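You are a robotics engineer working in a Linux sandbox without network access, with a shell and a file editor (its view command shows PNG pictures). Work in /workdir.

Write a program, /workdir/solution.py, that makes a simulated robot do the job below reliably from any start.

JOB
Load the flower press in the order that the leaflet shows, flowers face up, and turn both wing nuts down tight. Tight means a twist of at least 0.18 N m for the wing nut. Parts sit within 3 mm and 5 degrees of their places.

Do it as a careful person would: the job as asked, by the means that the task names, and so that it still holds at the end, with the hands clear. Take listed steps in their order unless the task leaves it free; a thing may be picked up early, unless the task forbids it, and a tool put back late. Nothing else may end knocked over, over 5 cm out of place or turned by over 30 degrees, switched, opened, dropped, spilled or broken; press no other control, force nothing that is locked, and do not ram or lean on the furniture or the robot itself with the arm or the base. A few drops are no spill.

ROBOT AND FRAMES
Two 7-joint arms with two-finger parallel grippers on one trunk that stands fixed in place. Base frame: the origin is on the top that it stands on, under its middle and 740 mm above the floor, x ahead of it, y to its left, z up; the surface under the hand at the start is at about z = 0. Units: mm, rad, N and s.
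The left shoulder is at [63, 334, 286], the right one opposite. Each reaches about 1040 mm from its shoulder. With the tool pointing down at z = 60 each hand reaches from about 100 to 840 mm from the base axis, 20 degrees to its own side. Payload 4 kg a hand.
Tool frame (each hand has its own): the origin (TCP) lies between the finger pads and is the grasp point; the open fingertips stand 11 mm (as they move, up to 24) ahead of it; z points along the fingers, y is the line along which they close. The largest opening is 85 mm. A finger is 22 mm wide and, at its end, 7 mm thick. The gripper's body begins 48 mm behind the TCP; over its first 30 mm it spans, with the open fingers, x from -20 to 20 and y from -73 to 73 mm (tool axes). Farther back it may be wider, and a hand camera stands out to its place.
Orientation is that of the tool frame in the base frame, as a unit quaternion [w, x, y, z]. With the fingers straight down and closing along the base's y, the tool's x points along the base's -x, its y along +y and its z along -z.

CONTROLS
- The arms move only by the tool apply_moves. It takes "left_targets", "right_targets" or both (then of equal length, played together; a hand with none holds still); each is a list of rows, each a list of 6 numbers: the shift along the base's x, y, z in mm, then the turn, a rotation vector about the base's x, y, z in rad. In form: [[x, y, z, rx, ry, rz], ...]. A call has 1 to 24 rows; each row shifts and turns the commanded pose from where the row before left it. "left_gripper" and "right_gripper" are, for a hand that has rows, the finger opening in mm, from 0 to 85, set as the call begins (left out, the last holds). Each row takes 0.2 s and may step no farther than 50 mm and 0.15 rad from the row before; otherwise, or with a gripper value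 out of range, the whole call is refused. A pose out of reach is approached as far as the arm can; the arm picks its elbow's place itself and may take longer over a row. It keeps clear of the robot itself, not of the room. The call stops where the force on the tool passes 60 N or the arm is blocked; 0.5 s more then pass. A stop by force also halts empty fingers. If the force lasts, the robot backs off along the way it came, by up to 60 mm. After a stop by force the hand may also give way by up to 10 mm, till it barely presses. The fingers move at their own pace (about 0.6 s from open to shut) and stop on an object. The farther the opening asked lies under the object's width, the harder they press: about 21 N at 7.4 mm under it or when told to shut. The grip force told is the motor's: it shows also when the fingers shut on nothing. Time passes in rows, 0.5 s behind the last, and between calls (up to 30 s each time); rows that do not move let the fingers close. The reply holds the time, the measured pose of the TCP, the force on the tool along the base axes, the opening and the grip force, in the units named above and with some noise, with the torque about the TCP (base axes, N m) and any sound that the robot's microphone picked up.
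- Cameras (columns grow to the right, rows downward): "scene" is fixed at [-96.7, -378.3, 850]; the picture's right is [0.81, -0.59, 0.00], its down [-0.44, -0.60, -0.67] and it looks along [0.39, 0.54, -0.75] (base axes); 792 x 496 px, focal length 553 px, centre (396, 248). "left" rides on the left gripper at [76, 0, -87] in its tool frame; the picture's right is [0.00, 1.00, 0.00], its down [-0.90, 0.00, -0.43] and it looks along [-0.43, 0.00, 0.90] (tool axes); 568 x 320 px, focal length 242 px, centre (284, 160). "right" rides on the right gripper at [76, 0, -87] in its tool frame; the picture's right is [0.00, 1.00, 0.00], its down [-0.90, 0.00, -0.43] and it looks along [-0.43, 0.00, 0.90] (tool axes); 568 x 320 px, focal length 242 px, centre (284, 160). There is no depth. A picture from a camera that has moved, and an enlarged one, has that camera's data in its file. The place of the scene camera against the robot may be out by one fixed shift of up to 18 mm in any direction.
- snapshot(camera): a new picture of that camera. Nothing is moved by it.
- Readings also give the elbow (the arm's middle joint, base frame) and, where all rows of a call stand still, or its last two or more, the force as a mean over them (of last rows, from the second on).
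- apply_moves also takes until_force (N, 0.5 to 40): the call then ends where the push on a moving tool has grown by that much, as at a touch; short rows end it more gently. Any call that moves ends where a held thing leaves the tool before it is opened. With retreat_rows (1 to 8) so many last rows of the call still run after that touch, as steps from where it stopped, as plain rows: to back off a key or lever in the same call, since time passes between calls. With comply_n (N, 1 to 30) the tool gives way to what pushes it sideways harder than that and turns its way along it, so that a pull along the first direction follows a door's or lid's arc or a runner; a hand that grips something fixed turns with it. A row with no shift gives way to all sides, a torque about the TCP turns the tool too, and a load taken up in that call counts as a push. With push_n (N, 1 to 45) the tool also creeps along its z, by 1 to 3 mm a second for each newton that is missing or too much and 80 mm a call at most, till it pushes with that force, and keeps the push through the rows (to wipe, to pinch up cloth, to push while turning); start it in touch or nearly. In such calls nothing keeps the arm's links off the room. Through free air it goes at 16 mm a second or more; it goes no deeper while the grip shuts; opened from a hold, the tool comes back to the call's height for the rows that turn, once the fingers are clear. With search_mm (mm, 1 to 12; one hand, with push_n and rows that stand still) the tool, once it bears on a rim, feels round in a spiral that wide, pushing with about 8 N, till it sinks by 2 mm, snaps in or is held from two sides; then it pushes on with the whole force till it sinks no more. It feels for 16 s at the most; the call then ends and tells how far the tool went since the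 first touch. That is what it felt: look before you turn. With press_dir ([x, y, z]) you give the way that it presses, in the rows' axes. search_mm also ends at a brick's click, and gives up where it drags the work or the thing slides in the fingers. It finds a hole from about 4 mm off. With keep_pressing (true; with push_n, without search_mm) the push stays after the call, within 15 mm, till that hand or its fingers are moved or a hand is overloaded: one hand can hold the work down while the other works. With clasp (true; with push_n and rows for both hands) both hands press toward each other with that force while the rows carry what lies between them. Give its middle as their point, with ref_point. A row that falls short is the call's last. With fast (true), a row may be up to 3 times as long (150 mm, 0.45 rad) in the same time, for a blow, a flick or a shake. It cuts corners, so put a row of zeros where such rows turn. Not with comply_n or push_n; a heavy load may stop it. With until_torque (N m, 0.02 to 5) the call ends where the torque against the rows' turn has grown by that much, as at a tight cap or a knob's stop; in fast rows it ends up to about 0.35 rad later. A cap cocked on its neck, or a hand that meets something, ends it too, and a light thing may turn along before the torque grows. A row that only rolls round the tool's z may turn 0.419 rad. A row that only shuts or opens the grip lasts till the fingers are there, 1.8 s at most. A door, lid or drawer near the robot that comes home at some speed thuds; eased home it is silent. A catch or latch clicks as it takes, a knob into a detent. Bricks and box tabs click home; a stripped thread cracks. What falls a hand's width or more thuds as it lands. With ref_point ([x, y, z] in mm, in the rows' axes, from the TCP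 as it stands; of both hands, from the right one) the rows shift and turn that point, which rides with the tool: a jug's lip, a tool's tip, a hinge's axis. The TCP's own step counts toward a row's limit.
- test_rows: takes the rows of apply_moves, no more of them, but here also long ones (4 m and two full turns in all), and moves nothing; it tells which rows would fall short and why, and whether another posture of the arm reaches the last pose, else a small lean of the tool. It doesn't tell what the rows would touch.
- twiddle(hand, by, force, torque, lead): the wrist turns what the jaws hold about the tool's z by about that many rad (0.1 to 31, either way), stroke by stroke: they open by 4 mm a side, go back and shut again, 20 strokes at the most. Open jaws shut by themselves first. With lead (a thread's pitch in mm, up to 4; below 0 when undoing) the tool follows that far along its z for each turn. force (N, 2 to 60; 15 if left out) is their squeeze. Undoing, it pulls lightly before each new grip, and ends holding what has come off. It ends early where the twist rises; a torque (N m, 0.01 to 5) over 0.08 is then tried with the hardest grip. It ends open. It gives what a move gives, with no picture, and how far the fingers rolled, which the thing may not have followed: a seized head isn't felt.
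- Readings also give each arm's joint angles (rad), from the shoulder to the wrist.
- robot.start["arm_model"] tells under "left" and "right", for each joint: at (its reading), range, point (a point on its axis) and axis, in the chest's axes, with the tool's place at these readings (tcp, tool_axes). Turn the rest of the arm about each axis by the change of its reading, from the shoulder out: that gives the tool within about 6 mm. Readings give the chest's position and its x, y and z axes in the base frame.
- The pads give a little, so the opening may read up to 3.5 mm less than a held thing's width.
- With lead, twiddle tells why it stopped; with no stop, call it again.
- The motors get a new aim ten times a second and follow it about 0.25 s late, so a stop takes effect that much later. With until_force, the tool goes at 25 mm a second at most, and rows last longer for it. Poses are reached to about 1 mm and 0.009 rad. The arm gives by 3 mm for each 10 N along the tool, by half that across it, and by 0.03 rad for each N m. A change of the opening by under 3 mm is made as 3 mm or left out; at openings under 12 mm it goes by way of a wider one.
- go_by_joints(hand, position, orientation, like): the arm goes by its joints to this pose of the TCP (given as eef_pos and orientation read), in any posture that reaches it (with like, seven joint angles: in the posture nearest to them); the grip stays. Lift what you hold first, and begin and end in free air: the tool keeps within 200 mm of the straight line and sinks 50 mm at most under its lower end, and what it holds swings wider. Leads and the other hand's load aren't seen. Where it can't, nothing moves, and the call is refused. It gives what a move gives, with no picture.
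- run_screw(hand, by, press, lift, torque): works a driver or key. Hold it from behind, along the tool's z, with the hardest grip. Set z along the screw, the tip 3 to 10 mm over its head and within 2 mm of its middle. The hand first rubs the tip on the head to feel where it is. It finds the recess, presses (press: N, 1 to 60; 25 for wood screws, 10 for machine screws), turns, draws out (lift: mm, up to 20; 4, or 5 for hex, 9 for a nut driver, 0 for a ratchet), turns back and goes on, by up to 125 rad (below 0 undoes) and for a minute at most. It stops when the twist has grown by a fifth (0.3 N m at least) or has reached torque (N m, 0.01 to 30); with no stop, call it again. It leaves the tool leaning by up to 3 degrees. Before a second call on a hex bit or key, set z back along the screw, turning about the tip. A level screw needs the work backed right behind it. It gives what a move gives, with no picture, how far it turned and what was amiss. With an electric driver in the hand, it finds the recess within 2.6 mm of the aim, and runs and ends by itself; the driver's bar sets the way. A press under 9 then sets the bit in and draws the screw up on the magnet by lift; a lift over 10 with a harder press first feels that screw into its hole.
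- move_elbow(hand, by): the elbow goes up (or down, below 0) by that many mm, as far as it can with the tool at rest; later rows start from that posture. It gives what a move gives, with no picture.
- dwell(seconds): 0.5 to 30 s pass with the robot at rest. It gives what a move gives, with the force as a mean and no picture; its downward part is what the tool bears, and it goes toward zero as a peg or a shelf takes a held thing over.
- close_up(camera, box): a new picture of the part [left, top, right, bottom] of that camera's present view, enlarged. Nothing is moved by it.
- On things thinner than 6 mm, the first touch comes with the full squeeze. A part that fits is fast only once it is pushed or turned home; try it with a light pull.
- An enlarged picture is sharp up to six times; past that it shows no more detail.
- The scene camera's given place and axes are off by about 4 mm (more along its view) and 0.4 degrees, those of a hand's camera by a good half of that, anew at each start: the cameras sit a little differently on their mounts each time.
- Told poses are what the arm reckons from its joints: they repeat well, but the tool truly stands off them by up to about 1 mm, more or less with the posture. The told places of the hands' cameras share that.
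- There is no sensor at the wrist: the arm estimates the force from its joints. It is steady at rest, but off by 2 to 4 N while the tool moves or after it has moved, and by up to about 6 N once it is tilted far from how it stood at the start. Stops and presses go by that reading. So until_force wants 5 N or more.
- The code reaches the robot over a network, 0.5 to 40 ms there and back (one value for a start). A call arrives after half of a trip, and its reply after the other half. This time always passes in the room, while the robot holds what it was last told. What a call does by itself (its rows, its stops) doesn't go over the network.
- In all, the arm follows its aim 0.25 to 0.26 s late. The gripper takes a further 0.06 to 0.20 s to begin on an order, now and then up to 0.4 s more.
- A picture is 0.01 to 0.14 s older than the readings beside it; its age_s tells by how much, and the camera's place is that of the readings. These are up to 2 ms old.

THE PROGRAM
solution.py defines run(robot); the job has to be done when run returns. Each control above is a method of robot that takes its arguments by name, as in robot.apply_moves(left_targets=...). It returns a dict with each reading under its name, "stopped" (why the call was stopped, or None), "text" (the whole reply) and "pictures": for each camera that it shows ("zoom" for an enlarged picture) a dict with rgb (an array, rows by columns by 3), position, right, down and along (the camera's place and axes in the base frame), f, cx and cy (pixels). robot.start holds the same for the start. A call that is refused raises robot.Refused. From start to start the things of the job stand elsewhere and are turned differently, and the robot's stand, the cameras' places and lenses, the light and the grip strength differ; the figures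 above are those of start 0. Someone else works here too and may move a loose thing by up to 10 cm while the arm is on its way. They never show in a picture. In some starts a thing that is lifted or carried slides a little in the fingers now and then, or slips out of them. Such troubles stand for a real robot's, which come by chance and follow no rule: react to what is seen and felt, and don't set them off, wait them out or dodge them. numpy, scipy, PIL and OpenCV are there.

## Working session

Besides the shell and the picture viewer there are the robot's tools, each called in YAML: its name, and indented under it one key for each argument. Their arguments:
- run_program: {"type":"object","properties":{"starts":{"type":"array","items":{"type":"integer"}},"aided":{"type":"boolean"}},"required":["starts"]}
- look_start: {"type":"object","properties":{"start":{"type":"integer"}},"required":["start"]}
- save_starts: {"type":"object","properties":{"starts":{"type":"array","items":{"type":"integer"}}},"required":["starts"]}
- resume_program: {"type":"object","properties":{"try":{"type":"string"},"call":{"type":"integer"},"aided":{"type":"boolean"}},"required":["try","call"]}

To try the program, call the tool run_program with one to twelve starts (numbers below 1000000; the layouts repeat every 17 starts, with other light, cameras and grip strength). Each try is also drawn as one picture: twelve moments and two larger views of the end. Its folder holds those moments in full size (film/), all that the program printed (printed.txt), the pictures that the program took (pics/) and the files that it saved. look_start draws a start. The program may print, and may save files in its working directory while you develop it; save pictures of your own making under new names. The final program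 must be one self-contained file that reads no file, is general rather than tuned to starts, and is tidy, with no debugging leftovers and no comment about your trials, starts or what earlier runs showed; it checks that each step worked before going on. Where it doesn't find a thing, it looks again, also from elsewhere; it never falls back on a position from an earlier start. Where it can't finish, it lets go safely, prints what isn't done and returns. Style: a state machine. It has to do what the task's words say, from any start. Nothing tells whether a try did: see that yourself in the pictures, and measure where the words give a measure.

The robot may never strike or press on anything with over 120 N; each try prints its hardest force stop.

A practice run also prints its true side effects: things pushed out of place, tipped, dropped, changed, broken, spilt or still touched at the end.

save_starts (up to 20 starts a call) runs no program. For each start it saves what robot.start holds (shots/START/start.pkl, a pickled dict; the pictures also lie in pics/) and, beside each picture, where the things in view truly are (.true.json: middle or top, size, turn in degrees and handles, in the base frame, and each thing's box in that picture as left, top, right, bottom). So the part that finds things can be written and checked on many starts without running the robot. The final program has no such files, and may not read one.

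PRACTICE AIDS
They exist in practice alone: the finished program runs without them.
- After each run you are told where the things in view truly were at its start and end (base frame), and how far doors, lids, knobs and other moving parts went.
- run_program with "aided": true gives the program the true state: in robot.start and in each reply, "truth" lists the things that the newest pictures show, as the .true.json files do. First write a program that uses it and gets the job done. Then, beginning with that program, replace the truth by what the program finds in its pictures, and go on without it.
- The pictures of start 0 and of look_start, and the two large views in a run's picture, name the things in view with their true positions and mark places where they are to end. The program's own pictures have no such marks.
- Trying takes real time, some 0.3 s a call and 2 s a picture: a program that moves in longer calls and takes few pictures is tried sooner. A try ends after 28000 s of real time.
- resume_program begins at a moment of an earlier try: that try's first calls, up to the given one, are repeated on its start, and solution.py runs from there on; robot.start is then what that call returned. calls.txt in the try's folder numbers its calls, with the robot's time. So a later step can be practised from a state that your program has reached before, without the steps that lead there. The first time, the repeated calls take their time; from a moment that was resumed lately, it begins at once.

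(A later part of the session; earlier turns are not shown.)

```bash
cd /workdir; cat dev/p7_bench.py
```

```text
# ---------------------------------------------------------------------------------------------
# What is known about the table
# ---------------------------------------------------------------------------------------------

MOVED = 20.0


class Bench:
    """The press, what it holds so far, and the loose things as they were last seen."""

    def __init__(self, rig):
        self.rig = rig
        self.leaflet, self.leaflet_likeness = None, 0.25
        self.press, self.press_known, self.home = None, False, None
        self.layers = 0
        self.nuts = {}
        self.loose = []
        self.spare_vent = np.zeros(3)
        self.bare = np.zeros(table_points(0).shape[:2], np.uint8)

    @property
    def top(self):
        return LAYERS[self.layers - 1] if self.layers else BASE

    @property
    def height(self):
        return BASE.height + sum(kind.height for kind in LAYERS[:self.layers])

    @property
    def wanted(self):
        return (LAYERS + (NUT,))[self.layers]

    @property
    def seat(self):
        """Where the next layer belongs."""
        return raised(self.press, self.height)

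    @property
    def top_layer(self):
        return Thing(self.top, raised(self.seat, -self.top.height))

    @property
    def free_ends(self):
        return [end for end in ENDS if end not in self.nuts]

    def post(self, end):
        """The middle of a post's top."""
        return apply(self.press, (end * POST_X, 0, POST_TOP))

    def block(self, length, width, height, x=0.0):
        return Thing(Kind("block", length, width, height), self.press @ shift(x, 0, 0))

    def obstacles(self, thing):
        """What the fingers must not meet when they take this thing."""
        others = [other for other in self.loose if other.likeness > 0.6 and not same(other, thing)]
        knobs = [Thing(KNOB, other.pose) for other in others if other.kind is BOARD]
        posts = [self.block(40, 40, 72, end * POST_X) if end in self.nuts else self.block(8, 8, POST_TOP, end * POST_X)
                 for end in ENDS]
        knobs += [Thing(KNOB, self.top_layer.pose)] * (self.top is BOARD)
        return others + knobs + posts + [Thing(BASE, self.press), self.block(BASE.length, BOARD.width, self.height)]

    def candidates(self):
        """The loose things that may be the next part. A violet blotter on its face looks like a vent card."""
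        things = [thing for thing in self.loose if thing.kind is self.wanted]
        plain = [thing for thing in self.loose if thing.kind is VENT and thing.likeness > 0.6]
        if self.wanted is VIOLET and len(plain) > 1 and not any(thing.likeness > 0.6 for thing in things):
            plain.sort(key=lambda thing: np.linalg.norm(thing.place - self.spare_vent))
            things += [Thing(VIOLET, thing.pose, False, thing.likeness if rank else 0.4)
                       for rank, thing in enumerate(plain)]
        sure = [thing for thing in things if thing.likeness > 0.6]
        return list(filter(self.in_press, sure)) or list(filter(self.in_the_way, sure)) or things

    def in_the_way(self, thing):
        """Whether a vent card lies partly on the press or on another part. It must then go in before its twin."""
        rim = apply(thing.pose, border(VENT, -8, 0)) * (1, 1, 0)
        gaps = [other.distance(rim + (0, 0, other.place[2])).min() for other in self.obstacles(thing)]
        return thing.kind is VENT and thing.likeness > 0.75 and min(gaps) < 0.5

    def in_press(self, thing):
        """Whether a rough sighting may be of a layer on the stack."""
        if self.press is None or thing.kind is NUT:
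            return False
        offset = inverse(self.press) @ aligned(thing.pose, self.press)
        return abs(offset[0, 3]) < 60 and abs(offset[1, 3]) < 38 and abs(heading(offset)) < 0.25

    def post_under(self, nut):
        """The end whose post a nut sits on, or None."""
        return next((end for end in ENDS if np.all(np.abs(self.post(end) - nut.place) < (7, 7, 16))), None)

    def note_room(self, views):
        """Find the walls and the leaflet, which the arms have to keep off."""
        self.rig.mat_corner[1] = min(self.rig.mat_corner[1], find_mat_edge(views))
        score, pose = find_leaflet(views)
        log('leaflet', score, pose is not None and pose[:2, 3])  #DBG
        if score > min(self.leaflet_likeness, 0.7):
            self.leaflet, self.leaflet_likeness, self.rig.furniture = pose, score, leaflet_balls(pose)

    def clean(self, view):
        """A picture less the leaflet, whose drawings look like the parts."""
        return view if self.leaflet is None else view.without(leaflet_solid(self.leaflet))

    def sight_press(self, views, least):
        """The press's rough pose, if some picture shows it well enough."""
        matches = [(find_press(self.clean(view), self.top, self.height), view) for view in views]
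        (score, pose), _ = max(matches, key=lambda match: match[0][0] * match[1].trust)
        if score < least:
            return None
        return pose if self.press is None else aligned(pose, self.press)

    def off_press(self, pose):
        """How far the posts of a press at this pose are from where they are known to be."""
        return max(np.linalg.norm(apply(pose, (end * POST_X, 0, POST_TOP)) - self.post(end)) for end in ENDS)

    def fit_base(self, views, guess, spread, reach):
        """Measure the press by those edges of its base that the cards leave in sight."""
        if self.layers:
            stack = [Thing(VENT, raised(guess, height)).solid(1.0) for height in (BASE.height, self.height - 4)]
            views = [view.without(np.vstack(stack)) for view in views]
        return fit_edges(views, outline_of(BASE), guess, spread, reach)

    def fit_press(self, views, guess):
        if self.top is BOARD:
            return fit_shape(views, PRESS_SHAPE, [guess], (2, 2, 0, 0, 0, 0.02))
        fit = self.fit_base(views, guess, ON_TABLE, 8.0)
        if self.off_press(fit.pose) < 3:
            return self.fit_base(views, self.press, UNMOVED, 3.0)
        return self.fit_base(views, flat_pose(*fit.pose[:2, 3], 0, heading(fit.pose)), ON_TABLE, 4.0)

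    def press_gone(self, views):
        """Whether a hand's camera shows bare mat where the press was."""
        points = apply(self.press, border(BASE, -8, BASE.height))
        return any(np.sum(view.colours_at(points) == LABEL["mat"]) > 3 for view in views if view.arm)

    def measure_press(self, views):
        """Measure the press where it was, or else where it now seems to be. Tells whether it has stayed."""
        fit, gone = self.fit_press(views, self.press), self.press_gone(views)
        seen = self.sight_press(views, 0.6) if gone or fit.support < 0.85 else None
        if seen is not None and (gone or self.off_press(seen) < 3 * MOVED):
            fit = max(fit, self.fit_press(views, seen), key=lambda each: each.support + 0.05 * (each is fit))
        log('press', fit.support, fit.doubt, fit.pose[:3, 3], np.degrees(heading(fit.pose)), seen is not None and self.off_press(seen), gone)  #DBG
        if gone and not fit.sound and seen is None:
            self.press_known = False
            raise Trouble("the press is not where it was")
        pose = fit.pose if fit.sound else seen if gone else self.press
        stayed, self.press = self.off_press(pose) < MOVED, pose
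        return stayed

    def is_loose(self, thing):
        """False for what is not needed any more, lies off the mat, or is only a sight of the press."""
        if thing.kind not in LAYERS[self.layers:] + (NUT,) or not self.rig.on_mat(thing.place):
            return False
        return thing.kind is self.wanted or not self.in_press(thing)

    def sight_nuts(self, view):
        """The wing nuts on the table and, once the top board is on, those that lie on it."""
        if self.top is not BOARD:
            return find_nuts(view)
        stack = self.block(BOARD.length, BOARD.width, POST_TOP + NUT_MIDDLE)
        on_top = [nut for nut in find_nuts(view, STACK_TOP + 4) if stack.distance(nut.place) < 8]
        return on_top + find_nuts(view.without(stack.solid()))

    def note(self, views):
        """Bring the press and the loose things up to date with some pictures."""
        if not self.press_known or self.press_gone(views):
            seen = self.sight_press(views, 0.75)
            log('sight press', self.press_known, seen is not None and seen[:3, 3])  #DBG
            if seen is not None:
                self.press, self.press_known = seen, True
        posts = [self.block(44, 44, 80, end * POST_X).solid() for end in self.nuts]
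        views = [self.clean(view).without(*posts) for view in views]
        things = [thing for thing in self.loose if not any(view.covers(thing) for view in views)]
        for view in views:
            labels = view.colours_at(table_points(0))
            self.bare[labels != UNSEEN] = labels[labels != UNSEEN] <= LABEL["mat"]
            for thing in find_layers(view) + self.sight_nuts(view):
                thing.likeness *= view.trust
                things.append(thing)
        self.loose = []
        for thing in sorted(filter(self.is_loose, things), key=lambda thing: -thing.likeness):
            if not any(same(thing, other) for other in self.loose):
                self.loose.append(thing)
        kinds = [thing.kind for thing in self.loose]
        if VIOLET in kinds and VENT in kinds:
            self.spare_vent = self.loose[kinds.index(VENT)].place

    def forget(self, thing):
        self.loose = [other for other in self.loose if not same(other, thing)]

    def free_spot(self, arm, pose):
        """A pose of the tool, given near the origin, moved along the table to where hand and load have room."""
        points = table_points(0)
        room = cv2.distanceTransform(self.bare * self.rig.on_mat(points), cv2.DIST_L2, 3) * RASTER
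        balls = arm.hand(pose, FULL_OPENING, arm.load)
        balls, spots = balls[balls[:, 2] - balls[:, 3] < 50], []
        for (x, y, _), yaw in itertools.product(points[::4, ::4][room[::4, ::4] > 30], 2 * HALF_TURN[::2]):
            spot = flat_pose(x, y, 0, yaw)
            cells = np.int32((apply(spot, balls[:, :3]) - points[0, 0]) @ MAT_AXES[:3, 1::-1] / RASTER + 0.5)
            least = np.min(room[tuple(np.clip(cells, 0, np.subtract(room.shape, 1)).T)] - balls[:, 3])
            near = min(np.linalg.norm(each.shoulder[:2] - (x, y)) for each in self.rig.arms.values())
            cramped = max(0, 20 - least) / 10 + max(0, 160 - x) / 80 + max(0, 300 - near) / 60
            spots.append((cramped + arm.error(spot @ pose) / 800, spot @ pose))
        if not spots:
            raise Trouble("there is no free place on the table")
        spots = sorted(((cost + arm.strain(spot), spot) for cost, spot in sorted(spots, key=first)[:2000]), key=first)
        return min(spots[:20], key=lambda spot: spot[0] + arm.route(righted(raised(spot[1], CARRY_HEIGHT)))[0])[1]

    def better_place(self):
        """Where the closed press should be slid, or None: to give a hand room at a post, and in the end back."""
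        def cost(step):
            strain = min(easiest_stroke(arm, self.post(end) + step)[0] for arm in arms for end in self.free_ends)
            room = np.min(Thing(BASE, shift(*step) @ self.press).distance(others[:, :3]) - others[:, 3])
            return strain + np.linalg.norm(step) / 80 + max(0.0, 12 - room) / 6 * step.any()

        if not self.free_ends:
            stray = difference(aligned(self.press, self.home), self.home)
            return aligned(self.home, self.press) if np.linalg.norm(stray[:2]) > 30 or abs(stray[5]) > 0.3 else None
        arms = self.rig.arms.values()
        others = np.vstack([MAST, self.rig.furniture, *(arm.column for arm in arms),
                            *((*nut.place, NUT.length / 2) for nut in self.loose if nut.likeness > 0.6)])
        if (present := cost(np.zeros(3))) < 1.2:
            return None
        step = min(grid(*[range(-60, 61, 20)] * 2, (0,)), key=cost)
        return shift(*step) @ self.press if cost(step) < present - 0.5 else None

    def seated(self, thing):
        """Whether a layer lies on the stack face up. Off a post it would be far more askew than this."""
        miss = difference(aligned(thing.pose, self.press), self.seat)
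        return thing.face_up and np.all(np.abs(miss) < (11, 11, 9, 0.1, 0.1, 0.1))

    def left_to_do(self):
        steps = [f"the {kind.name} is not in the press" for kind in LAYERS[self.layers:]]
        return steps + ["a wing nut is not tight"] * (len(ENDS) - sum(self.nuts.values()))
```

```bash
cd /workdir; sed -n 1,330p dev/p8_job.py
```

```text
# ---------------------------------------------------------------------------------------------
# The job
# ---------------------------------------------------------------------------------------------

LOOKOUTS = [(x, y, 230.0) for y in (-300, -40, 220, 460) for x in (200, 420)]
PROBES = ((0, 0), (2, 0), (-2, 0), (0, 1.6), (0, -1.6))
DRAG_OPENING, SPREAD_OPENING = 14.0, 50.0
DRAG_PUSH, SLIDING_FORCE = 14.0, 15.0
HANDOVER, HANDOVER_GAP = shift(380, 90, 380) @ turn(0, 0.6, 0), 30.0
RIGHTING_LEAN = 1.25
MOST_VISITS, MOST_STROKES = 12, 24

# A nut is turned under a push that holds the press on the mat up to well over the twist asked for.
START_PUSH, HOLDING_PUSH = 12.0, 30.0
COARSE_STEP, FINE_STEP = 0.4, 0.12
SOME_TWIST, AMPLE_TWIST = 0.12, 0.32
PRESS_FOLLOWS = 0.06


class Job:
    """The state machine: each state is a method that does one step, checks it and returns the next state."""

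    def __init__(self, robot):
        self.rig = Rig(robot)
        self.bench = Bench(self.rig)
        self.arm = self.rig.arms["left"]
        self.thing = None
        self.grip = None
        self.hold = None
        self.views = []
        self.failed = []
        self.end = None
        self.nut_height = None
        self.stroke_yaw = None
        self.strokes = 0
        self.twists = collections.defaultdict(list)
        self.lookouts = itertools.cycle(LOOKOUTS)

    def run(self):
        state, visits = self.begin, collections.Counter()
        while state:
            step = self.bench.layers, tuple(self.bench.nuts.items()), self.strokes, state.__name__
            visits[step] += 1
            if visits[step] > MOST_VISITS * (2 if state in (self.choose, self.look_around, self.examine) else 1):
                print(f"Giving up: '{state.__name__}' keeps failing.")
                break
            log('STATE', state.__name__)  #DBG
            try:
                state = state()
            except (Trouble, self.rig.robot.Refused) as trouble:
                print(f"Setback: {trouble}")
                state = self.recover

    # Helpers

    def use(self, arm):
        """Make an arm the working one, with the other out of its way."""
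        self.arm = arm
        arm.other.withdraw()
        return arm

    def look(self, thing=None):
        """A picture by the working hand; an enlarged one, if it is of a nut."""
        if thing is not None and thing.kind is NUT:
            return look_closely(self.arm, apply(thing.pose, (0, 0, NUT_MIDDLE)), 64)
        return look(self.rig, self.arm)

    def measure(self, views):
        """Measure the chosen thing where it lies."""
        thing, kind = self.thing, self.thing.kind
        if kind is NUT:
            fit = settle_nut(views, measure_nut(views, apply(thing.pose, (0, 0, NUT_MIDDLE))))
            thing.face_up = tilt(fit.pose) < 0.7
            # Before the press's wood the brass shows only faintly; under the table there is no nut.
            fit.support += 0.15 * (fit.pose[2, 3] > BASE.height) - (fit.pose[2, 3] < -9)
        else:
            fit = measure_layer(views, thing)
            if fit.support < 0.75:
                fit = max(fit, measure_fallen_layer(views, thing), key=lambda each: each.support + 0.05 * (each is fit))
                log('fallen', fit.support)  #DBG
            fit = settle_layer(views, kind, fit)
            share = face_shown(views, kind, fit.pose)
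            thing.face_up = share > 0.5
            fit.support *= not 0.2 < share < 0.65
        log('measure', kind.name, fit.support, fit.doubt, fit.pose[:3, 3], np.degrees([heading(fit.pose), tilt(fit.pose)]), thing.face_up)  #DBG
        if not fit.sound:
            raise Trouble(f"the {kind.name} is not where it seemed to be")
        thing.pose = aligned(fit.pose, thing.pose)

    def failed_at(self, thing):
        """The grips that have not worked on a thing where it lies now."""
        return [grip for place, grip in self.failed if np.linalg.norm((place - thing.place)[:2]) < 25]

    def plan_grip(self, thing, arms, views=()):
        """The best grip on a thing, as (cost, grip, thing)."""
        bench, failed = self.bench, self.failed_at(thing)
        strokes = {arm: self.plan_stroke(arm)[0] if thing.kind is NUT else 0.0 for arm in arms}

        def goal_strain(grip):
            if thing.kind in LAYERS and thing.face_up:
                return easiest(grip.arm, either_way(bench.seat), grip.hold(thing), thing.kind)[0]
            return strokes[grip.arm] if grip.part is NUT else min(strokes.values())

        cost, grip = choose_grip(arms, thing, bench.obstacles(thing), goal_strain, views, failed)
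        return cost + 3 * (1 - thing.likeness) + 0.4 * len(failed), grip, thing

    def plan_stroke(self, arm, ends=None):
        """The post on which this arm turns a nut best, as (strain, yaw, end)."""
        return min((*easiest_stroke(arm, self.bench.post(end)), end) for end in ends or self.bench.free_ends)

    def close_on(self, arm, kind):
        """Grip a thing. At a nut the fingers first feel down to its flange, so that they hold all of its hub."""
        if kind is NUT:
            arm.set_fingers(HUB_CLEAR)
            z0 = arm.pose[2, 3]  #DBG
            arm.feel_down_to(raised(arm.pose, -9), pace=2.0)
            log('flange', z0, arm.pose[2, 3], arm.opening, arm.read('wrist_force'))  #DBG
        if not -3.5 < arm.set_fingers(0) - kind.width < 1.8:
            raise Trouble(f"the fingers did not close on the {kind.name} as they should")

    def take(self):
        """Lower the open fingers round the chosen thing, or a part of it, then grip and lift it."""
        arm, thing, grip = self.arm, self.thing, self.grip
        arm.reach(grip.pose(thing, 22), within=1.0)
        missing = arm.feel_down_to(grip.pose(thing))
        if missing > 2.5 and thing.kind in LAYERS:
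            # Spreading the fingers nudges a close neighbour aside.
            arm.set_fingers(min(grip.opening + 20, FULL_OPENING))
            arm.set_fingers(grip.opening)
            log('spread', missing)  #DBG
            missing = arm.feel_down_to(grip.pose(thing))
        log('down', missing, arm.error(grip.pose(thing)))  #DBG
        if missing > {NUT: 2.0, WING_TIPS: 2.0, BOARD: 6.0}.get(grip.part, 3.5):
            raise Trouble(f"a finger meets something beside the {thing.kind.name}")
        self.close_on(arm, grip.part)
        log('closed', arm.opening)  #DBG
        self.set_hold(inverse(thing.pose) @ arm.pose)
        self.bench.forget(thing)
        arm.reach(raised(arm.pose, CARRY_HEIGHT - thing.solid()[:, 2].min()), pace=20.0)

    def touch_face(self, across):
        """Set one hand's fingertips on the chosen card, so far beside its middle. Returns that arm."""
        thing = self.thing
        self.failed.append((thing.place, self.grip))
        point = apply(thing.pose, (0, across, thing.kind.height))
        poses = either_way(tool_pose(*point + (0, 0, fingertip(DRAG_OPENING)), heading(thing.pose)))
        arm, pose = min(itertools.product(self.rig.arms.values(), poses),
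                        key=lambda plan: plan[0].strain(plan[1], DRAG_OPENING) + plan[0].error(plan[1]) / 1000)
        self.use(arm).travel(raised(pose, 100), DRAG_OPENING)
        arm.reach(raised(pose, 20))
        arm.feel_down_to(raised(pose, -4))
        return arm

    def carried(self):
        """The held thing, where it is now."""
        return Thing(self.thing.kind, self.arm.pose @ inverse(self.hold))

    def set_hold(self, hold):
        self.hold = hold
        self.arm.load = np.zeros((0, 4)) if hold is None else load_balls(self.thing.kind, hold)

    def check_hold(self, view):
        """Measure anew how the held thing lies in the fingers. Returns how far it has slid."""
        held = self.carried()
        if self.arm.opening < held.kind.width - 5:
            raise Trouble(f"the {held.kind.name} has left the fingers")
        if held.kind is NUT:
            fit = fit_shape([view], NUT_SHAPE, [held.pose], (1, 0.5, 0, 0, 0, 0.03))
            log('nut hold', fit.support, inverse(self.arm.pose) @ fit.pose[:, 3])  #DBG
            if fit.support < 0.72:
                # Before wood the brass shows too faintly; the opening alone tells that the hub is held.
                return 0.0
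        else:
            fit = measure_layer([view], held, IN_HAND)
        slip = nudge(difference(inverse(held.pose) @ fit.pose, np.eye(4)))
        if fit.doubt > 0.33 and abs(slip[0, 3]) < 3.5:
            # With only the far end in sight, the place along the length is better known from the pick.
            slip[0, 3] = 0.0
        slide = np.abs(Thing(held.kind, slip).solid() - Thing(held.kind, np.eye(4)).solid()).max()
        log('hold', fit.support, fit.doubt, slide, difference(inverse(held.pose) @ fit.pose, np.eye(4)))  #DBG
        if fit.support < 0.6:
            raise Trouble(f"the {held.kind.name} does not lie well in the fingers")
        self.set_hold(inverse(slip) @ self.hold)
        return slide

    def let_go(self):
        self.arm.set_fingers(max(self.arm.opening + 13, WINGS_CLEAR))
        self.set_hold(None)

    def resting_hold(self):
        """The tool's pose that lays the held thing on the origin. A toppled nut is tipped onto its flange."""
        if self.grip.part is self.thing.kind:
            return self.hold
        pose = tool_pose(0, 0, 0, 0, self.grip.lean if self.grip.makeshift else RIGHTING_LEAN)
        rim = apply(pose @ inverse(self.hold), drum(10.5, 0))
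        return shift(*-rim[rim[:, 2].argmin()]) @ pose

    def note_nut(self, end):
        """A nut is, or is about to be, on a post. It may have caught the thread, so it must not be lifted."""
        self.set_hold(None)
        self.bench.nuts[end] = False
        self.end, self.nut_height, self.strokes = end, THREAD_START, 0
        self.twists.clear()

    def tool_at_nut(self, place, yaw):
        return tool_pose(*place[:2], self.nut_height + NUT_TIPS + fingertip(NUT.width), yaw)

    # States: getting to know the table

    def begin(self):
        pictures = self.rig.robot.start["pictures"]
        self.bench.note_room([View(pictures[name], self.rig, self.rig.arms.get(name)) for name in pictures])
        for arm in self.rig.arms.values():
            arm.rise_to(FREE_HEIGHT + 30)
        return self.survey

    def survey(self):
        for arm in (self.arm, self.arm.other):
            arm.withdraw()
        views = [look(self.rig, arm) for arm in (None, *self.rig.arms.values())]
        self.bench.note_room(views)
        self.bench.note(views)
        log('survey', self.bench.press is not None and self.bench.press[:3, 3], *[(t.kind.name[:4], t.place[:2].round().tolist(), round(float(t.likeness), 2), bool(t.face_up)) for t in self.bench.loose])  #DBG
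        return self.choose

    def look_around(self):
        """Something is missing: look from the next of several places over the table."""
        point = next(self.lookouts)
        arm = self.use(min(self.rig.arms.values(), key=lambda arm: arm.strain(hover_pose(arm, point))))
        arm.travel(hover_pose(arm, point), FULL_OPENING, ROUGHLY)
        self.bench.note([look(self.rig), self.look()])
        return self.choose

    def calibrate(self):
        """Find how a hand's camera sits on its mount, from views all round the empty base."""
        bench = self.bench
        arm = self.use(next(arm for arm in (self.arm, self.arm.other) if not arm.calibrated))
        poses = [tool_pose(*bench.press[:2, 3], 165, heading(bench.press) + eighth * np.pi / 4) for eighth in range(8)]
        poses = sorted(poses, key=arm.strain)[:max(3, sum(arm.strain(pose) < 0.6 for pose in poses))]
        if arm.strain(poses[-1]) < 1.5:
            poses.sort(key=lambda pose: arm.posture(pose)[0][6] * -np.sign(arm.read("joint angles")[6]))
            views = []
            for index in np.unique(np.linspace(0, len(poses) - 1, 4).round().astype(int)):
                arm.travel(poses[index], FULL_OPENING, ROUGHLY)
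                views.append(self.look())
            seen = bench.sight_press(views[-1:], 0.6)
            fit = fit_edges(views, outline_of(BASE), bench.press if seen is None else seen, ON_TABLE, calibrate=True)
            log('calibrate', arm.side, len(views), fit.support, fit.doubt, fit.pose[:3, 3], difference(fit.mount, CAMERA_MOUNT) * [1, 1, 1, 1e3, 1e3, 1e3])  #DBG
            if not fit.sound:
                bench.press_known = False
                raise Trouble("the pictures of the base do not agree")
            arm.mount, bench.press = fit.mount, fit.pose
        arm.calibrated = True
        return self.choose

    def choose(self):
        """Decide what comes next, and with which hand."""
        bench, arms = self.bench, self.rig.arms.values()
        if not bench.press_known:
            return self.look_around
        if not all(arm.calibrated for arm in arms):
            return self.calibrate
        if not all(bench.nuts.values()):
            return self.return_to_nut
        if bench.top is BOARD and bench.better_place() is not None:
            return self.slide_press
        if not bench.left_to_do():
            return None
        if not bench.candidates():
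            return self.look_around
        _, self.grip, self.thing = min((self.plan_grip(thing, arms) for thing in bench.candidates()), key=first)
        log('choose', self.thing.kind.name, self.thing.place, self.thing.face_up, _, self.grip.arm.side, self.grip.part.name, self.grip.along, self.grip.yaw, self.grip.lean, self.grip.opening)  #DBG
        return self.examine

    # States: taking a part

    def examine(self):
        """Look at the chosen thing from near by, since it may have been moved."""
        arm, bench = self.use(self.grip.arm), self.bench
        self.failed.append((self.thing.place, self.grip))
        arm.travel(raised(self.grip.pose(self.thing), 150), self.grip.opening, ROUGHLY)
        bench.forget(self.thing)
        bench.note([self.look()])
        there = [thing for thing in bench.candidates() if same(thing, self.thing)]
        if not there:
            return self.choose if bench.candidates() else self.survey
        self.thing, self.views = there[0], []
        for viewpoint in viewpoints(arm, raised(self.grip.pose(self.thing), 100), 0, 45):
            arm.travel(viewpoint, within=ROUGHLY)
            self.views.append(self.look(self.thing))
        self.measure(self.views)
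        self.failed.pop()
        thing, tries = self.thing, len(self.failed_at(self.thing))
        if thing.kind is NUT and (end := bench.post_under(thing)):
            if end not in bench.nuts:
                self.note_nut(end)
            return self.survey
        if thing.kind in LAYERS and bench.seated(thing):
            return self.count_layer
        if thing.kind in LAYERS and bench.layers and bench.seated(Thing(thing.kind, thing.pose)):
            raise Trouble("that is only the card on top of the stack")
        toppled = thing.kind is NUT and not thing.face_up
        self.grip = self.plan_grip(thing, [arm] + [arm.other] * toppled, self.views)[1]
        log('grip', self.grip.arm.side, self.grip.part.name, self.grip.along, self.grip.yaw, self.grip.lean, self.grip.opening)  #DBG
        if thing.kind in (NUT, BOARD):
            return self.pick if self.grip.part is thing.kind else self.move_nut
        if thing.on_rest:
            return self.part_cards if tries % 3 < 2 and crowded_side(self.views, thing) else self.pick
        askew = abs(thing.pose[2, 1]) > 0.17
        return self.drag if (tries % 6 < 5 if askew else tries % 3 == 2) else self.pick

    def pick(self):
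        arm, thing, grip = self.arm, self.thing, self.grip
        self.failed.append((thing.place, grip))
        arm.travel(raised(grip.pose(thing), 100), grip.opening)
        arm.reach(grip.pose(thing, 42))
        self.measure(self.views + [self.look(thing)])
        if arm.error(grip.pose(thing, 42)) > 25:
            raise Trouble(f"the {thing.kind.name} lies otherwise than it seemed")
        self.take()
        self.check_hold(self.look(self.carried()))
        self.failed.pop()
        if thing.kind is NUT:
            return self.bring_nut
        return self.bring_layer if thing.face_up else self.turn_over

    # States: putting right what has slipped or fallen
```

```bash
cd /workdir; sed -n 330,644p dev/p8_job.py
```

```text
    def recover(self):
        """After a setback, empty the hand gently and take a new look at everything."""
        arm = self.arm
        if self.hold is not None and arm.set_fingers(0) > 2:
            return self.put_back
        self.set_hold(None)
        if arm.read("grip_force") > 5:
            arm.ease_off()
            self.let_go()
        return self.survey

    def put_back(self):
        """Lay the held thing on the rest that it came from, or else on a free part of the table."""
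        arm = self.use(self.arm)
        arm.rise_to(CARRY_HEIGHT + 25)
        self.failed.append((self.thing.place, self.grip))
        strain, place = easiest(arm, either_way(self.thing.pose), self.hold, self.thing.kind)
        at_home = self.thing.on_rest and strain < 1.5
        pose = place @ self.hold if at_home else self.bench.free_spot(arm, self.resting_hold())
        log('spot', pose[:3, 3], heading(pose), arm.strain(pose))  #DBG
        arm.travel(raised(pose, CARRY_HEIGHT))
        arm.feel_down_to(raised(pose, -1))
        self.let_go()
        return self.survey

    def drag(self):
        """Slide a card that leans on something, or is hemmed in, with the fingertips on its face."""
        thing = self.thing
        arm = self.touch_face(np.clip(40 * thing.pose[2, 1], -8, 8))
        way = way_out(thing, self.bench.obstacles(thing))
        descent = -0.6 * way @ thing.pose[:3, 2] / thing.pose[2, 2]
        arm.command([STILL] * 3 + split(np.r_[way + (0, 0, descent), 0, 0, 0], 2.0), push_n=DRAG_PUSH)
        log('drag', way, arm.pose[:3, 3], arm.read('wrist_force'))  #DBG
        arm.rise_to(120)
        thing.pose = flat_pose(*thing.place + way, heading(thing.pose))
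        return self.examine

    def part_cards(self):
        """Two cards touch on a rest, which a drag would take along: press a finger on each, and spread them."""
        arm = self.touch_face(crowded_side(self.views, self.thing) * self.thing.kind.width / 2)
        for opening in np.linspace(DRAG_OPENING, SPREAD_OPENING, 4):
            arm.command([STILL] * 4, opening, push_n=DRAG_PUSH, keep_pressing=True)
            log('part', arm.opening, arm.pose[:3, 3], arm.read('wrist_force'))  #DBG
        arm.rise_to(120)
        return self.examine

    def turn_over(self):
        """A layer lies face down: hold it upright between the hands, and take it from its other side."""
        giver, taker, kind = self.arm, self.arm.other, self.thing.kind
        toward = np.sign(taker.shoulder[1]) * np.pi / 2
        giver.travel(raised(giver.pose, 100), within=ROUGHLY)
        giver.travel(HANDOVER @ tool_pose(0, 0, 0, toward, (np.pi + self.grip.lean) / 2))
        self.check_hold(self.look())
        layer = turned_over(self.carried())
        layer.pose = max(either_way(layer.pose), key=lambda way: way[2, 0])
        held_at = apply(inverse(layer.pose), giver.pose[:3, 3])[0]
        grip = Grip(taker, kind, held_at + HANDOVER_GAP * (1 if held_at < 6 else -1), 0, 0, kind.width + 20)
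        taker.travel(grip.pose(layer, 70), grip.opening)
        taker.reach(grip.pose(layer, -3), pace=10.0, within=1.5)
        log('handover', held_at, taker.error(grip.pose(layer, -3)))  #DBG
        self.close_on(taker, kind)
        self.let_go()
        self.arm, self.thing, self.grip = taker, layer, grip
        self.set_hold(inverse(layer.pose) @ taker.pose)
        giver.reach(giver.pose @ shift(0, 0, -70), pace=20.0)
        self.use(taker)
        self.check_hold(self.look())
        strain, _ = easiest(taker, either_way(self.bench.seat), self.hold, kind)
        return self.bring_layer if strain < 1.5 else self.put_back

    def move_nut(self):
        """A nut is hemmed in or lies on its side: take it by its wings, to stand it on a free place."""
        arm, grip = self.use(self.grip.arm), self.grip
        self.failed.append((self.thing.place, grip))
        arm.travel(raised(grip.pose(self.thing), 100), grip.opening)
        self.take()
        return self.put_back

    # States: a layer

    def bring_layer(self):
        """Carry the layer to the press, and measure both in the same pictures."""
        arm, bench, kind, views = self.arm, self.bench, self.thing.kind, []
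        _, above = easiest(arm, either_way(raised(bench.press, CARRY_HEIGHT + 8)), self.hold, kind)
        camera_ahead = abs((self.hold @ arm.mount)[0, 3])
        for viewpoint in viewpoints(arm, above @ self.hold, BASE.length / 2 - camera_ahead, 110):
            arm.travel(viewpoint, within=ROUGHLY)
            view = self.look()
            self.check_hold(view)
            if not face_shown([view], kind, self.carried().pose):
                raise Trouble(f"the {kind.name} does not show its face")
            views.append(view.without(self.carried().solid(1.5)))
        return self.thread_layer if bench.measure_press(views) else self.bring_layer

    def thread_layer(self):
        """Lower the layer onto both posts; where it rests on one, try again a little to the side."""
        arm = self.arm
        press = aligned(self.bench.press, self.carried().pose)
        arm.travel(raised(press, CARRY_HEIGHT) @ self.hold)
        arm.reach(raised(press, POST_TOP + 9) @ self.hold, pace=10.0)
        self.check_hold(self.look())
        for probe in PROBES:
            place = press @ shift(*probe, 0)
            arm.reach(raised(place, POST_TOP + 5) @ self.hold, pace=10.0, within=0.5)
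            missing = arm.feel_down_to(raised(place, POST_TOP - 10) @ self.hold)
            log('in', probe, missing, difference(inverse(place) @ self.carried().pose, np.eye(4)) * [1, 1, 1, 80, 80, 80], arm.read('wrist_force'))  #DBG
            if max(missing, self.check_hold(self.look())) < 5:
                return self.lower_layer
            arm.reach(raised(arm.pose, 18 - missing), pace=10.0)
        arm.reach(raised(arm.pose, 30), pace=15.0)
        return self.check_press

    def check_press(self):
        """The layer does not go on, so the free hand takes a clear look at the press."""
        helper = self.arm.other
        self.arm.withdraw()
        helper.travel(hover_pose(helper, apply(self.bench.press, (0, 0, 165))), FULL_OPENING, ROUGHLY)
        self.bench.measure_press([look(self.rig, helper)])
        helper.withdraw()
        return self.bring_layer

    def lower_layer(self):
        arm, layer = self.arm, self.carried()
        tips = apply(self.hold, finger_outline(layer.kind.width))[:, 2].min()
        pose = raised(arm.pose, self.bench.height + max(-tips, 0) + 0.5 - layer.place[2])
        if arm.feel_down_to(pose) > 3:
            arm.feel_down_to(pose)
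        log('seat', arm.pose[2, 3] - pose[2, 3], tips, arm.read('wrist_force'))  #DBG
        self.let_go()
        return self.inspect_layer

    def inspect_layer(self):
        arm, bench, kind = self.arm, self.bench, self.thing.kind
        arm.reach(raised(arm.pose, 110), pace=25.0)
        view = self.look()
        with contextlib.suppress(Trouble):
            bench.measure_press([view.without(Thing(kind, bench.seat).solid(3))])
        fit = fit_edges([view], outline_of(kind), bench.seat, ON_POSTS, 4.0)
        layer = Thing(kind, fit.pose, face_shown([view], kind, fit.pose) > 0.65)
        log('inspect', fit.support, layer.face_up, difference(fit.pose, bench.seat))  #DBG
        if fit.support < 0.5 or not bench.seated(layer):
            raise Trouble(f"the {kind.name} does not lie in its place")
        return self.count_layer

    def count_layer(self):
        print(f"The {self.thing.kind.name} is in the press.")
        self.bench.forget(self.thing)
        self.bench.layers += 1
        self.bench.home = self.bench.press
        self.failed.clear()
        return self.choose

    # States: a wing nut

    def slide_press(self):
        """Slide the press over the mat by its top board."""
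        bench, goal = self.bench, self.bench.better_place()
        board, way = bench.top_layer, goal @ inverse(bench.press)
        _, grip = choose_grip(self.rig.arms.values(), board, bench.obstacles(board),
                              lambda each: each.arm.strain(way @ each.pose(board)))
        log('slide', _, grip.arm.side, grip.along, grip.lean, goal[:3, 3] - bench.press[:3, 3])  #DBG
        arm = self.use(grip.arm)
        arm.travel(grip.pose(board, 100), grip.opening)
        if bench.measure_press([self.look()]):
            arm.reach(grip.pose(bench.top_layer, 30), within=2.0)
            if arm.feel_down_to(grip.pose(bench.top_layer)) > 6:
                raise Trouble("a finger meets something beside the top board")
            self.close_on(arm, BOARD)
            grasp = inverse(bench.press) @ arm.pose
            arm.line(goal @ grasp, pace=5.0, until_force=SLIDING_FORCE)
            press = arm.pose @ inverse(grasp)
            bench.press = flat_pose(*press[:2, 3], 0, heading(press))
            self.let_go()
            arm.reach(raised(arm.pose, 100), pace=25.0)
            bench.measure_press([self.look()])
        return self.choose

    def bring_nut(self):
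        """Carry the nut to a free post, measure the post's top, and set the nut on it."""
        arm, bench = self.arm, self.bench
        _, self.stroke_yaw, self.end = self.plan_stroke(arm)
        log('stroke plan', _, self.stroke_yaw, self.end)  #DBG
        axes = turn(0, 0, self.stroke_yaw - heading(self.hold))
        arm.travel(shift(*bench.post(self.end) + (0, 0, 60)) @ axes @ self.hold)
        if not bench.measure_press([self.look().without(self.carried().solid(5))]):
            return self.bring_nut
        post, views = bench.post(self.end), []
        for viewpoint in viewpoints(arm, shift(*post + (0, 0, 25)) @ axes @ self.hold, -25, 28):
            arm.reach(viewpoint, within=ROUGHLY)
            views.append(look_closely(arm, post, 40).without(self.carried().solid(4)))
        fit = fit_shape(views, POST_SHAPE, [shift(*post + step) for step in grid((-3, 0, 3), (-3, 0, 3), (0,))],
                        (1, 1, 1, 0, 0, 0))
        log('post', fit.support, fit.pose[:3, 3], fit.pose[:3, 3] - post)  #DBG
        if fit.support < 0.75:
            raise Trouble("the post is not where it was")
        self.check_hold(self.look(self.carried()))
        arm.reach(shift(*fit.pose[:2, 3], POST_TOP + 9) @ axes @ self.hold, within=0.5)
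        return self.set_nut

    def set_nut(self):
        """Lower the nut onto the post, and feel round for it if it does not sink."""
        arm, hold = self.arm, self.hold
        if arm.opening < NUT.width - 5:
            raise Trouble("the wing nut has slid in the fingers")
        self.note_nut(self.end)
        arm.feel_down_to(raised(arm.pose, THREAD_START + hold[2, 3] - arm.pose[2, 3]))
        log('nut down', (arm.pose @ inverse(hold))[:3, 3], arm.read('wrist_force'))  #DBG
        for search in ({}, {"search_mm": 3.0}):
            if arm.pose[2, 3] - hold[2, 3] > THREAD_START + 1.6 and arm.opening > NUT.width - 5:
                arm.command([STILL] * 4, push_n=START_PUSH, **search)
                log('searched', search, (arm.pose @ inverse(hold))[:3, 3])  #DBG
        if abs(arm.pose[2, 3] - hold[2, 3] - THREAD_START) > 2.2 or arm.opening < NUT.width - 5:
            raise Trouble("the wing nut may not be on its post")
        return self.turn_nut

    def turn_nut(self):
        """One clockwise stroke. The nut is tight once the twist has grown amply, or takes the press along."""
        arm, bench, twists = self.arm, self.bench, self.twists[self.arm]
        push = HOLDING_PUSH if self.strokes else START_PUSH
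        arm.check(arm.command([STILL] * 4, push_n=push, keep_pressing=True))
        bench.measure_press([self.look()])
        resting_yaw, tight = heading(bench.press), False
        low = self.strokes > 10 or self.nut_height < STACK_TOP + 1.8
        remaining = np.pi + wrap(heading(arm.pose) - self.stroke_yaw)
        n0 = len(twists)  #DBG
        while remaining > 0.03 and not tight:
            step = min(remaining, FINE_STEP if low else COARSE_STEP)
            arm.roll(-step, push)
            remaining -= step
            twists.append(arm.read("moment")[2])
            growth = np.mean(twists[-3:]) - np.median(twists)
            low = low or twists[-1] - np.median(twists) > AMPLE_TWIST
            if low and (growth > SOME_TWIST or len(twists) < 12 or remaining <= 0.03):
                bench.measure_press([self.look()])
                tight = growth > AMPLE_TWIST or wrap(resting_yaw - heading(bench.press)) > PRESS_FOLLOWS
        log('stroke', self.strokes, np.array(twists[n0:]), 'turned', wrap(resting_yaw - heading(bench.press)), 'F', arm.read('wrist_force'), arm.opening, arm.pose[:3, 3], 'base', np.median(twists), 'h', self.nut_height)  #DBG
        self.nut_height -= 0.4 * THREAD_PITCH
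        self.strokes += 1
        place = arm.pose[:2, 3]
        arm.ease_off()
        arm.set_fingers(WINGS_CLEAR)
        arm.reach(self.tool_at_nut(place, heading(arm.pose)), within=2.5)
        if tight or self.strokes == MOST_STROKES:
            return self.count_nut if tight and self.nut_height < STACK_TOP + 2.5 else self.abandon_nut
        return self.regrip_nut

    def regrip_nut(self):
        """Roll back with open fingers; the nut, seen from both sides, is then taken by its hub."""
        arm = self.arm
        nut = Thing(NUT, shift(*arm.pose[:2, 3], self.nut_height))
        views = [self.look(nut)]
        for _ in range(2):
            arm.roll(np.pi / 2)
            arm.raise_elbow()
        views.append(self.look(nut))
        fit = fit_shape(views, NUT_SHAPE, [nut.pose @ turn(0, 0, yaw) for yaw in HALF_TURN], (1, 1, 1, 0, 0, 0.06))
        log('regrip', self.strokes, fit.support, fit.pose[:3, 3], difference(fit.pose, nut.pose)[:3])  #DBG
        if fit.support < 0.62:
            if self.strokes < 2:
                del self.bench.nuts[self.end]
            raise Trouble("no wing nut is seen on the post")
        yaw = self.stroke_yaw + wrap(heading(fit.pose) - NUT_FLAT - self.stroke_yaw + 1.2, np.pi) - 1.2
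        pose = self.tool_at_nut(fit.pose[:2, 3], yaw)
        arm.reach(raised(pose, max(arm.pose[2, 3] - pose[2, 3], 0)), opening=WINGS_CLEAR)
        arm.reach(pose, pace=8.0, within=0.7)
        self.close_on(arm, NUT)
        self.nut_height = min(self.nut_height, arm.pose[2, 3] - ON_FLANGE)
        return self.turn_nut

    def return_to_nut(self):
        """After a setback, go back to the nut that is on its post but not tight."""
        bench = self.bench
        plans = [(self.plan_stroke(arm, [self.end]), arm) for arm in self.rig.arms.values()]
        (_, self.stroke_yaw, _), arm = min(plans, key=lambda plan: plan[0][0] - 0.5 * bool(self.twists[plan[1]]))
        self.use(arm).travel(tool_pose(*bench.post(self.end) + (0, 0, 100), self.stroke_yaw - np.pi), WINGS_CLEAR)
        if not bench.measure_press([self.look()]):
            return self.return_to_nut
        arm.reach(tool_pose(*bench.post(self.end) + (0, 0, 55), self.stroke_yaw - np.pi))
        return self.regrip_nut

    def count_nut(self):
        self.arm.reach(raised(self.arm.pose, 45), pace=15.0)
        print("A wing nut is tight.")
        self.bench.nuts[self.end] = True
        self.failed.clear()
        return self.choose

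    def abandon_nut(self):
        print("Giving up: a wing nut does not come down tight on the top board.")
        return None

    # The end

    def leave(self):
        """Set down what is held, take the hands away, and tell what is not done."""
        for arm in (self.arm, self.arm.other):
            with contextlib.suppress(Trouble, self.rig.robot.Refused):
                if len(arm.load):
                    arm.feel_down_to(raised(arm.pose, -self.carried().solid()[:, 2].min()))
                    self.let_go()
                elif arm.read("grip_force") > 5:
                    arm.ease_off()
                    arm.set_fingers(FULL_OPENING)
                arm.withdraw()
        left = self.bench.left_to_do()
        print("Not done: " + "; ".join(left) + "." if left else "The press is loaded and both wing nuts are tight.")


def run(robot):
    job = Job(robot)
    try:
        job.run()
    finally:
        job.leave()
```

```bash
cd /workdir; cat dev/p6_grips.py dev/p3_kit.py
```

```text
# ---------------------------------------------------------------------------------------------
# Choosing a hand, a grip and places to look from
# ---------------------------------------------------------------------------------------------

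# How high a thing's underside is carried, to pass over the posts and the knob.
CARRY_HEIGHT = 88.0

# How high the fingertips stand over a gripped thing's underside.
NUT_TIPS, BACKED_TIPS, CARD_TIPS = 5.0, -1.2, -4.8

# Openings of the fingers that pass a nut's wings, and that pass its hub but not its flange.
WINGS_CLEAR, HUB_CLEAR = 47.0, 18.3

# How high the TCP stands over a nut's underside when the fingertips bear on its flange.
ON_FLANGE = 25.5


def part_of(thing, kind):
    """A thing itself, an upright nut's wings, or a toppled nut's wing tips with x the way that its top points."""
    pose = thing.pose
    if kind is WING_FACES:
        return Thing(kind, raised(pose, OVER_HUB))
    if kind is WING_TIPS:
        return Thing(kind, flat_pose(*apply(pose, (0, 0, WING_TIP))[:2], max(pose[2, 3] - 11, 0.0),
                                     np.arctan2(pose[1, 2], pose[0, 2])))
    return thing


@dataclass(frozen=True)
class Grip:
    arm: Arm
    part: Kind
    along: float
    yaw: float
    lean: float
    opening: float

    @property
    def makeshift(self):
        """Whether it only serves to carry a nut to a better place."""
        return self.part is WING_FACES or self.part is WING_TIPS and bool(self.yaw or self.lean)

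    def hold(self, thing):
        """The tool's pose in the gripped part's frame, with the fingertips at most brushing the table."""
        thing, kind = part_of(thing, self.part), self.part
        lowest = NUT_TIPS if kind is NUT else BACKED_TIPS if kind is BOARD or thing.backed else CARD_TIPS
        hold = (tool_pose(self.along, 0, lowest + FINGER_HALF_WIDTH * np.sin(self.lean), self.yaw, self.lean)
                @ shift(0, 0, -fingertip(kind.width)))
        tips = apply(thing.pose @ hold, finger_outline(kind.width))
        return raised(hold, max(0.0, BACKED_TIPS - tips[:, 2].min()))

    def pose(self, thing, above=0.0):
        return part_of(thing, self.part).pose @ raised(self.hold(thing), above)


def finger_outline(opening):
    """Points round both fingers, the tips' first."""
    return np.array([(x, side * (opening / 2 + y), fingertip(opening) - height)
                     for height, thickness in ((0, 7), (8, 9), (16, 13), (30, 19), (45, 25)) for side in (-1, 1)
                     for y in (0, thickness) for x in (-FINGER_HALF_WIDTH, 0, FINGER_HALF_WIDTH)])


def load_balls(kind, hold):
    """Small balls round the edge of a held thing, in the tool frame."""
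    points = apply(inverse(hold), border(kind, 0, kind.height / 2))
    return np.c_[points, np.full(len(points), 3.0)]


def easiest(arm, places, hold, kind):
    """Of the poses that a held thing may be given, the one that the arm reaches best, as (strain, pose)."""
    load = load_balls(kind, hold)
    return min(((arm.strain(place @ hold, kind.width + 14, load), place) for place in places), key=first)


def easiest_stroke(arm, post):
    """The yaw at which a clockwise half turn on a post is best begun, as (strain, yaw)."""
    yaws = np.arange(24) * np.pi / 12
    poses = [tool_pose(post[0], post[1], post[2] + 18, yaw) for yaw in yaws]
    strains = np.array([arm.strain(pose, WINGS_CLEAR) for pose in poses])
    last_joint = np.array([arm.posture(pose)[0][6] for pose in poses])
    strains += 10 * (np.abs(last_joint - np.roll(last_joint, 1)) > np.pi)
    strokes = np.array([np.roll(strains, back) for back in range(-1, 13)])
    return min(zip(strokes.max(axis=0) + 0.2 * strokes.mean(axis=0), yaws))


def clutter(views, points):
    """The share of some points under which even the clearest picture shows more than the bare mat."""
    labels = [view.colours_at(points) for view in views]
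    return min([np.mean(seen > LABEL["mat"]) for seen in labels if np.all(seen != UNSEEN)], default=0.0)


def crowded_side(views, thing):
    """The side of a card (-1 or 1) on which another one leaves a finger no room, or else 0."""
    def share(side):
        strip = apply(thing.pose, grid(np.linspace(-30, 30, 7), side * np.array([34, 37]), (thing.kind.height,)))
        labels = np.hstack([view.colours_at(strip) for view in views])
        return np.isin(labels, [LABEL[kind.colour] for kind in LAYERS[:-1]]).sum() / max(np.sum(labels != UNSEEN), 7)

    return max((0, *ENDS), key=lambda side: share(side) if side else 0.4)


def possible_grips(arms, thing):
    """A nut is best taken by its hub, and anything else across its width."""
    part = thing.kind if thing.kind is not NUT else WING_FACES if thing.face_up else WING_TIPS
    hub = itertools.product(arms, [NUT] * (part is WING_FACES), (0,), (-NUT_FLAT, np.pi - NUT_FLAT), (0,), (40, 32, 26))
    across = itertools.product(arms, [part], [x for x in (0, -12, 12, -24, 24) if abs(x) < part.length / 3],
                               (0, np.pi), (0, 0.2, 0.35, 0.5, 0.65), part.width + np.array([14, 9, 5]))
    return itertools.starmap(Grip, itertools.chain(hub, across))


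def choose_grip(arms, thing, obstacles, goal_strain, views=(), failed=()):
    """The grip that is easiest at the thing and at its goal and leaves the fingers room, as (cost, grip)."""
    best = np.inf, None
    for grip in possible_grips(arms, thing):
        thin_and_backed = grip.part.height < 5 and part_of(thing, grip.part).backed
        cost = (4.0 if thin_and_backed else 0.8) * grip.lean + abs(grip.along) / 50 + 1.5 * grip.makeshift
        cost += 0.4 * (grip.along * np.cos(grip.yaw) < -5 - 100 * grip.lean ** 2)
        cost += max(0, grip.part.width + 14 - grip.opening) / 25
        cost += np.linalg.norm(thing.place - grip.arm.shoulder) / 1500
        cost += sum(0.6 * (other.makeshift == grip.makeshift) for other in failed)
        cost += sum(0.4 * (other.along == grip.along) + 0.2 * (other.opening == grip.opening)
                    for other in failed if other.arm is grip.arm)
        if cost >= best[0]:
            continue
        pose = grip.pose(thing)
        cost += 0.1 * abs(wrap(heading(pose) - heading(grip.arm.pose)))
        fingers = apply(pose, finger_outline(grip.opening))
        room = min([other.distance(fingers).min() for other in obstacles], default=np.inf)
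        cost += max(0.0, 4 - room) ** 2 / (4 if thing.kind is NUT else 8) + 2 * clutter(views, fingers[:12])
        cost += grip.arm.strain(pose, grip.opening)
        if cost < best[0]:
            cost += 0.3 * grip.arm.strain(raised(pose, 120), grip.opening) + goal_strain(grip)
        if cost < best[0]:
            best = cost, grip
    return best


def turned_over(thing):
    """The same layer, described with its other face up."""
    return Thing(thing.kind, thing.pose @ shift(0, 0, thing.kind.height) @ DOWN)


def way_out(thing, obstacles):
    """The sideways shift that takes a card downhill, or else to where it has most room."""
    def room(way):
        edges = apply(thing.pose, grid(np.linspace(-80, 80, 9), (-27, 27), (0,))) + way
        return min(np.mean(np.minimum(other.distance(edges), 15)) for other in obstacles) - 5 * way[2]

    return max((side * 40 * thing.pose[:3, 1] for side in ENDS), key=room) * (1, 1, 0)


def viewpoints(arm, pose, ahead, aside):
    """Two easy poses a good way apart, if possible one to each side of this one; the nearer comes first."""
    axes, pairs = turn(0, 0, heading(pose)), []
    both_sides = (-aside, aside), (aside - 10, aside + 45), (10 - aside, -45 - aside)
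    for sides, up, back in itertools.product(both_sides, (0, 50), (0, 30, 60, 90)):
        poses = [shift(*apply(axes, (ahead - back, side, up))) @ pose for side in sides]
        cost = 0.8 * bool(sum(sides)) + up / 100 + back / 120
        pairs.append((cost + sum(arm.strain(each, arm.opening) for each in poses), poses))
    return sorted(min(pairs, key=first)[1], key=arm.error)


def hover_pose(arm, point):
    """An easy pose of the tool at a point, not far from its present yaw."""
    poses = [tool_pose(*point, yaw, lean) for yaw in np.arange(12) * np.pi / 6 for lean in (0.0, 0.3)]
    return min(poses, key=lambda pose: arm.strain(pose) + 0.1 * np.linalg.norm(difference(pose, arm.pose)[3:]))


# ---------------------------------------------------------------------------------------------
# The kit. A part's frame lies in the middle of its underside, with x along its length.
# ---------------------------------------------------------------------------------------------

@dataclass(frozen=True)
class Kind:
    name: str
    length: float
    width: float
    height: float
    hole: float = 0.0
    colour: str = ""
    marks: str = ""
    spots: tuple = ()

    @property
    def half(self):
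        return np.array([self.length, self.width, self.height]) / 2


BASE = Kind("press base", 204, 80, 16, 0, "orange")
VENT = Kind("vent card", 190, 54, 4, 5.5, "pale")
VIOLET = Kind("violet blotter", 190, 54, 4, 5.5, "pale", "violet", (-44, 0, 44))
FELT = Kind("felt pad", 190, 54, 4, 5.5, "green")
DAISY = Kind("daisy blotter", 190, 54, 4, 5.5, "pink", "pale", (-44, 0, 44))
BOARD = Kind("top board", 204, 58, 12, 5.0, "orange", "pale", (-41, 41))
NUT = Kind("wing nut", 39, 14.8, 9.5, 4.0, "gold")
WING_FACES = Kind("nut's wings", 39, 3.3, 8.5)
WING_TIPS = Kind("toppled wing nut", 6, 39, 3.3)
KNOB = Kind("knob", 28, 28, 34)

LAYERS = (VENT, VIOLET, FELT, DAISY, VENT, BOARD)
ENDS = (-1, 1)
POST_X, POST_RADIUS, POST_TOP = 80.0, 4.0, 59.0
STACK_TOP = BASE.height + sum(kind.height for kind in LAYERS)
REST_HEIGHT, LEVEL = 12.0, 0.07
NUT_FLAT, TOPPLED = np.pi / 8, 2.0
NUT_MIDDLE, OVER_HUB, WING_TIP = 7.0, 12.7, 15.5
THREAD_PITCH, THREAD_START = 1.25, 55.4


@dataclass(eq=False)
class Thing:
    kind: Kind
    pose: np.ndarray
    face_up: bool = True
    likeness: float = 1.0

    @property
    def place(self):
        return self.pose[:3, 3]

    @property
    def on_rest(self):
        return self.kind in LAYERS and tilt(self.pose) < LEVEL and abs(self.place[2] - REST_HEIGHT) < 2.5

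    @property
    def backed(self):
        """Whether it lies flat on something that leaves the fingertips no room below it."""
        return tilt(self.pose) < LEVEL and not self.on_rest

    def solid(self, margin=0.0):
        """The corners of the thing's box."""
        corners = grid(*[(-half - margin, half + margin) for half in self.kind.half])
        return apply(self.pose, corners + (0, 0, self.kind.height / 2))

    def distance(self, points):
        """From points to the thing's box."""
        inside = apply(inverse(self.pose), points) - (0, 0, self.kind.height / 2)
        return np.linalg.norm(np.maximum(np.abs(inside) - self.kind.half, 0), axis=-1)


def same(thing, other):
    """Whether two sightings are of one thing."""
    way = np.r_[thing.place[:2] - other.place[:2], 0]
    near = np.linalg.norm(way) < 28 if thing.kind is NUT else other.distance(other.place + way) < 20
    return near and thing.kind.colour == other.kind.colour


# The leaflet's frame lies in the middle of its lower edge, x to the reader's right, y away from them.
LEAFLET_WIDTH, LEAFLET_HEIGHT, LEAFLET_SLOPE = 420.0, 297.0, 1.1


def on_leaflet(across, up, depth=(0,)):
    """Points of the sheet, in the leaflet's frame."""
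    return apply(turn(LEAFLET_SLOPE, 0, 0), grid(across, up, depth))


def leaflet_balls(pose):
    points = on_leaflet(np.linspace(-195, 195, 12), np.linspace(12, LEAFLET_HEIGHT - 12, 9), (-8,))
    return np.c_[apply(pose, points), np.full(len(points), 26.0)]


def leaflet_solid(pose):
    sheet = on_leaflet((-LEAFLET_WIDTH / 2 - 8, LEAFLET_WIDTH / 2 + 8), (0, LEAFLET_HEIGHT))
    return apply(pose, np.vstack([sheet, sheet * (1, 1.4, 0)]))
```

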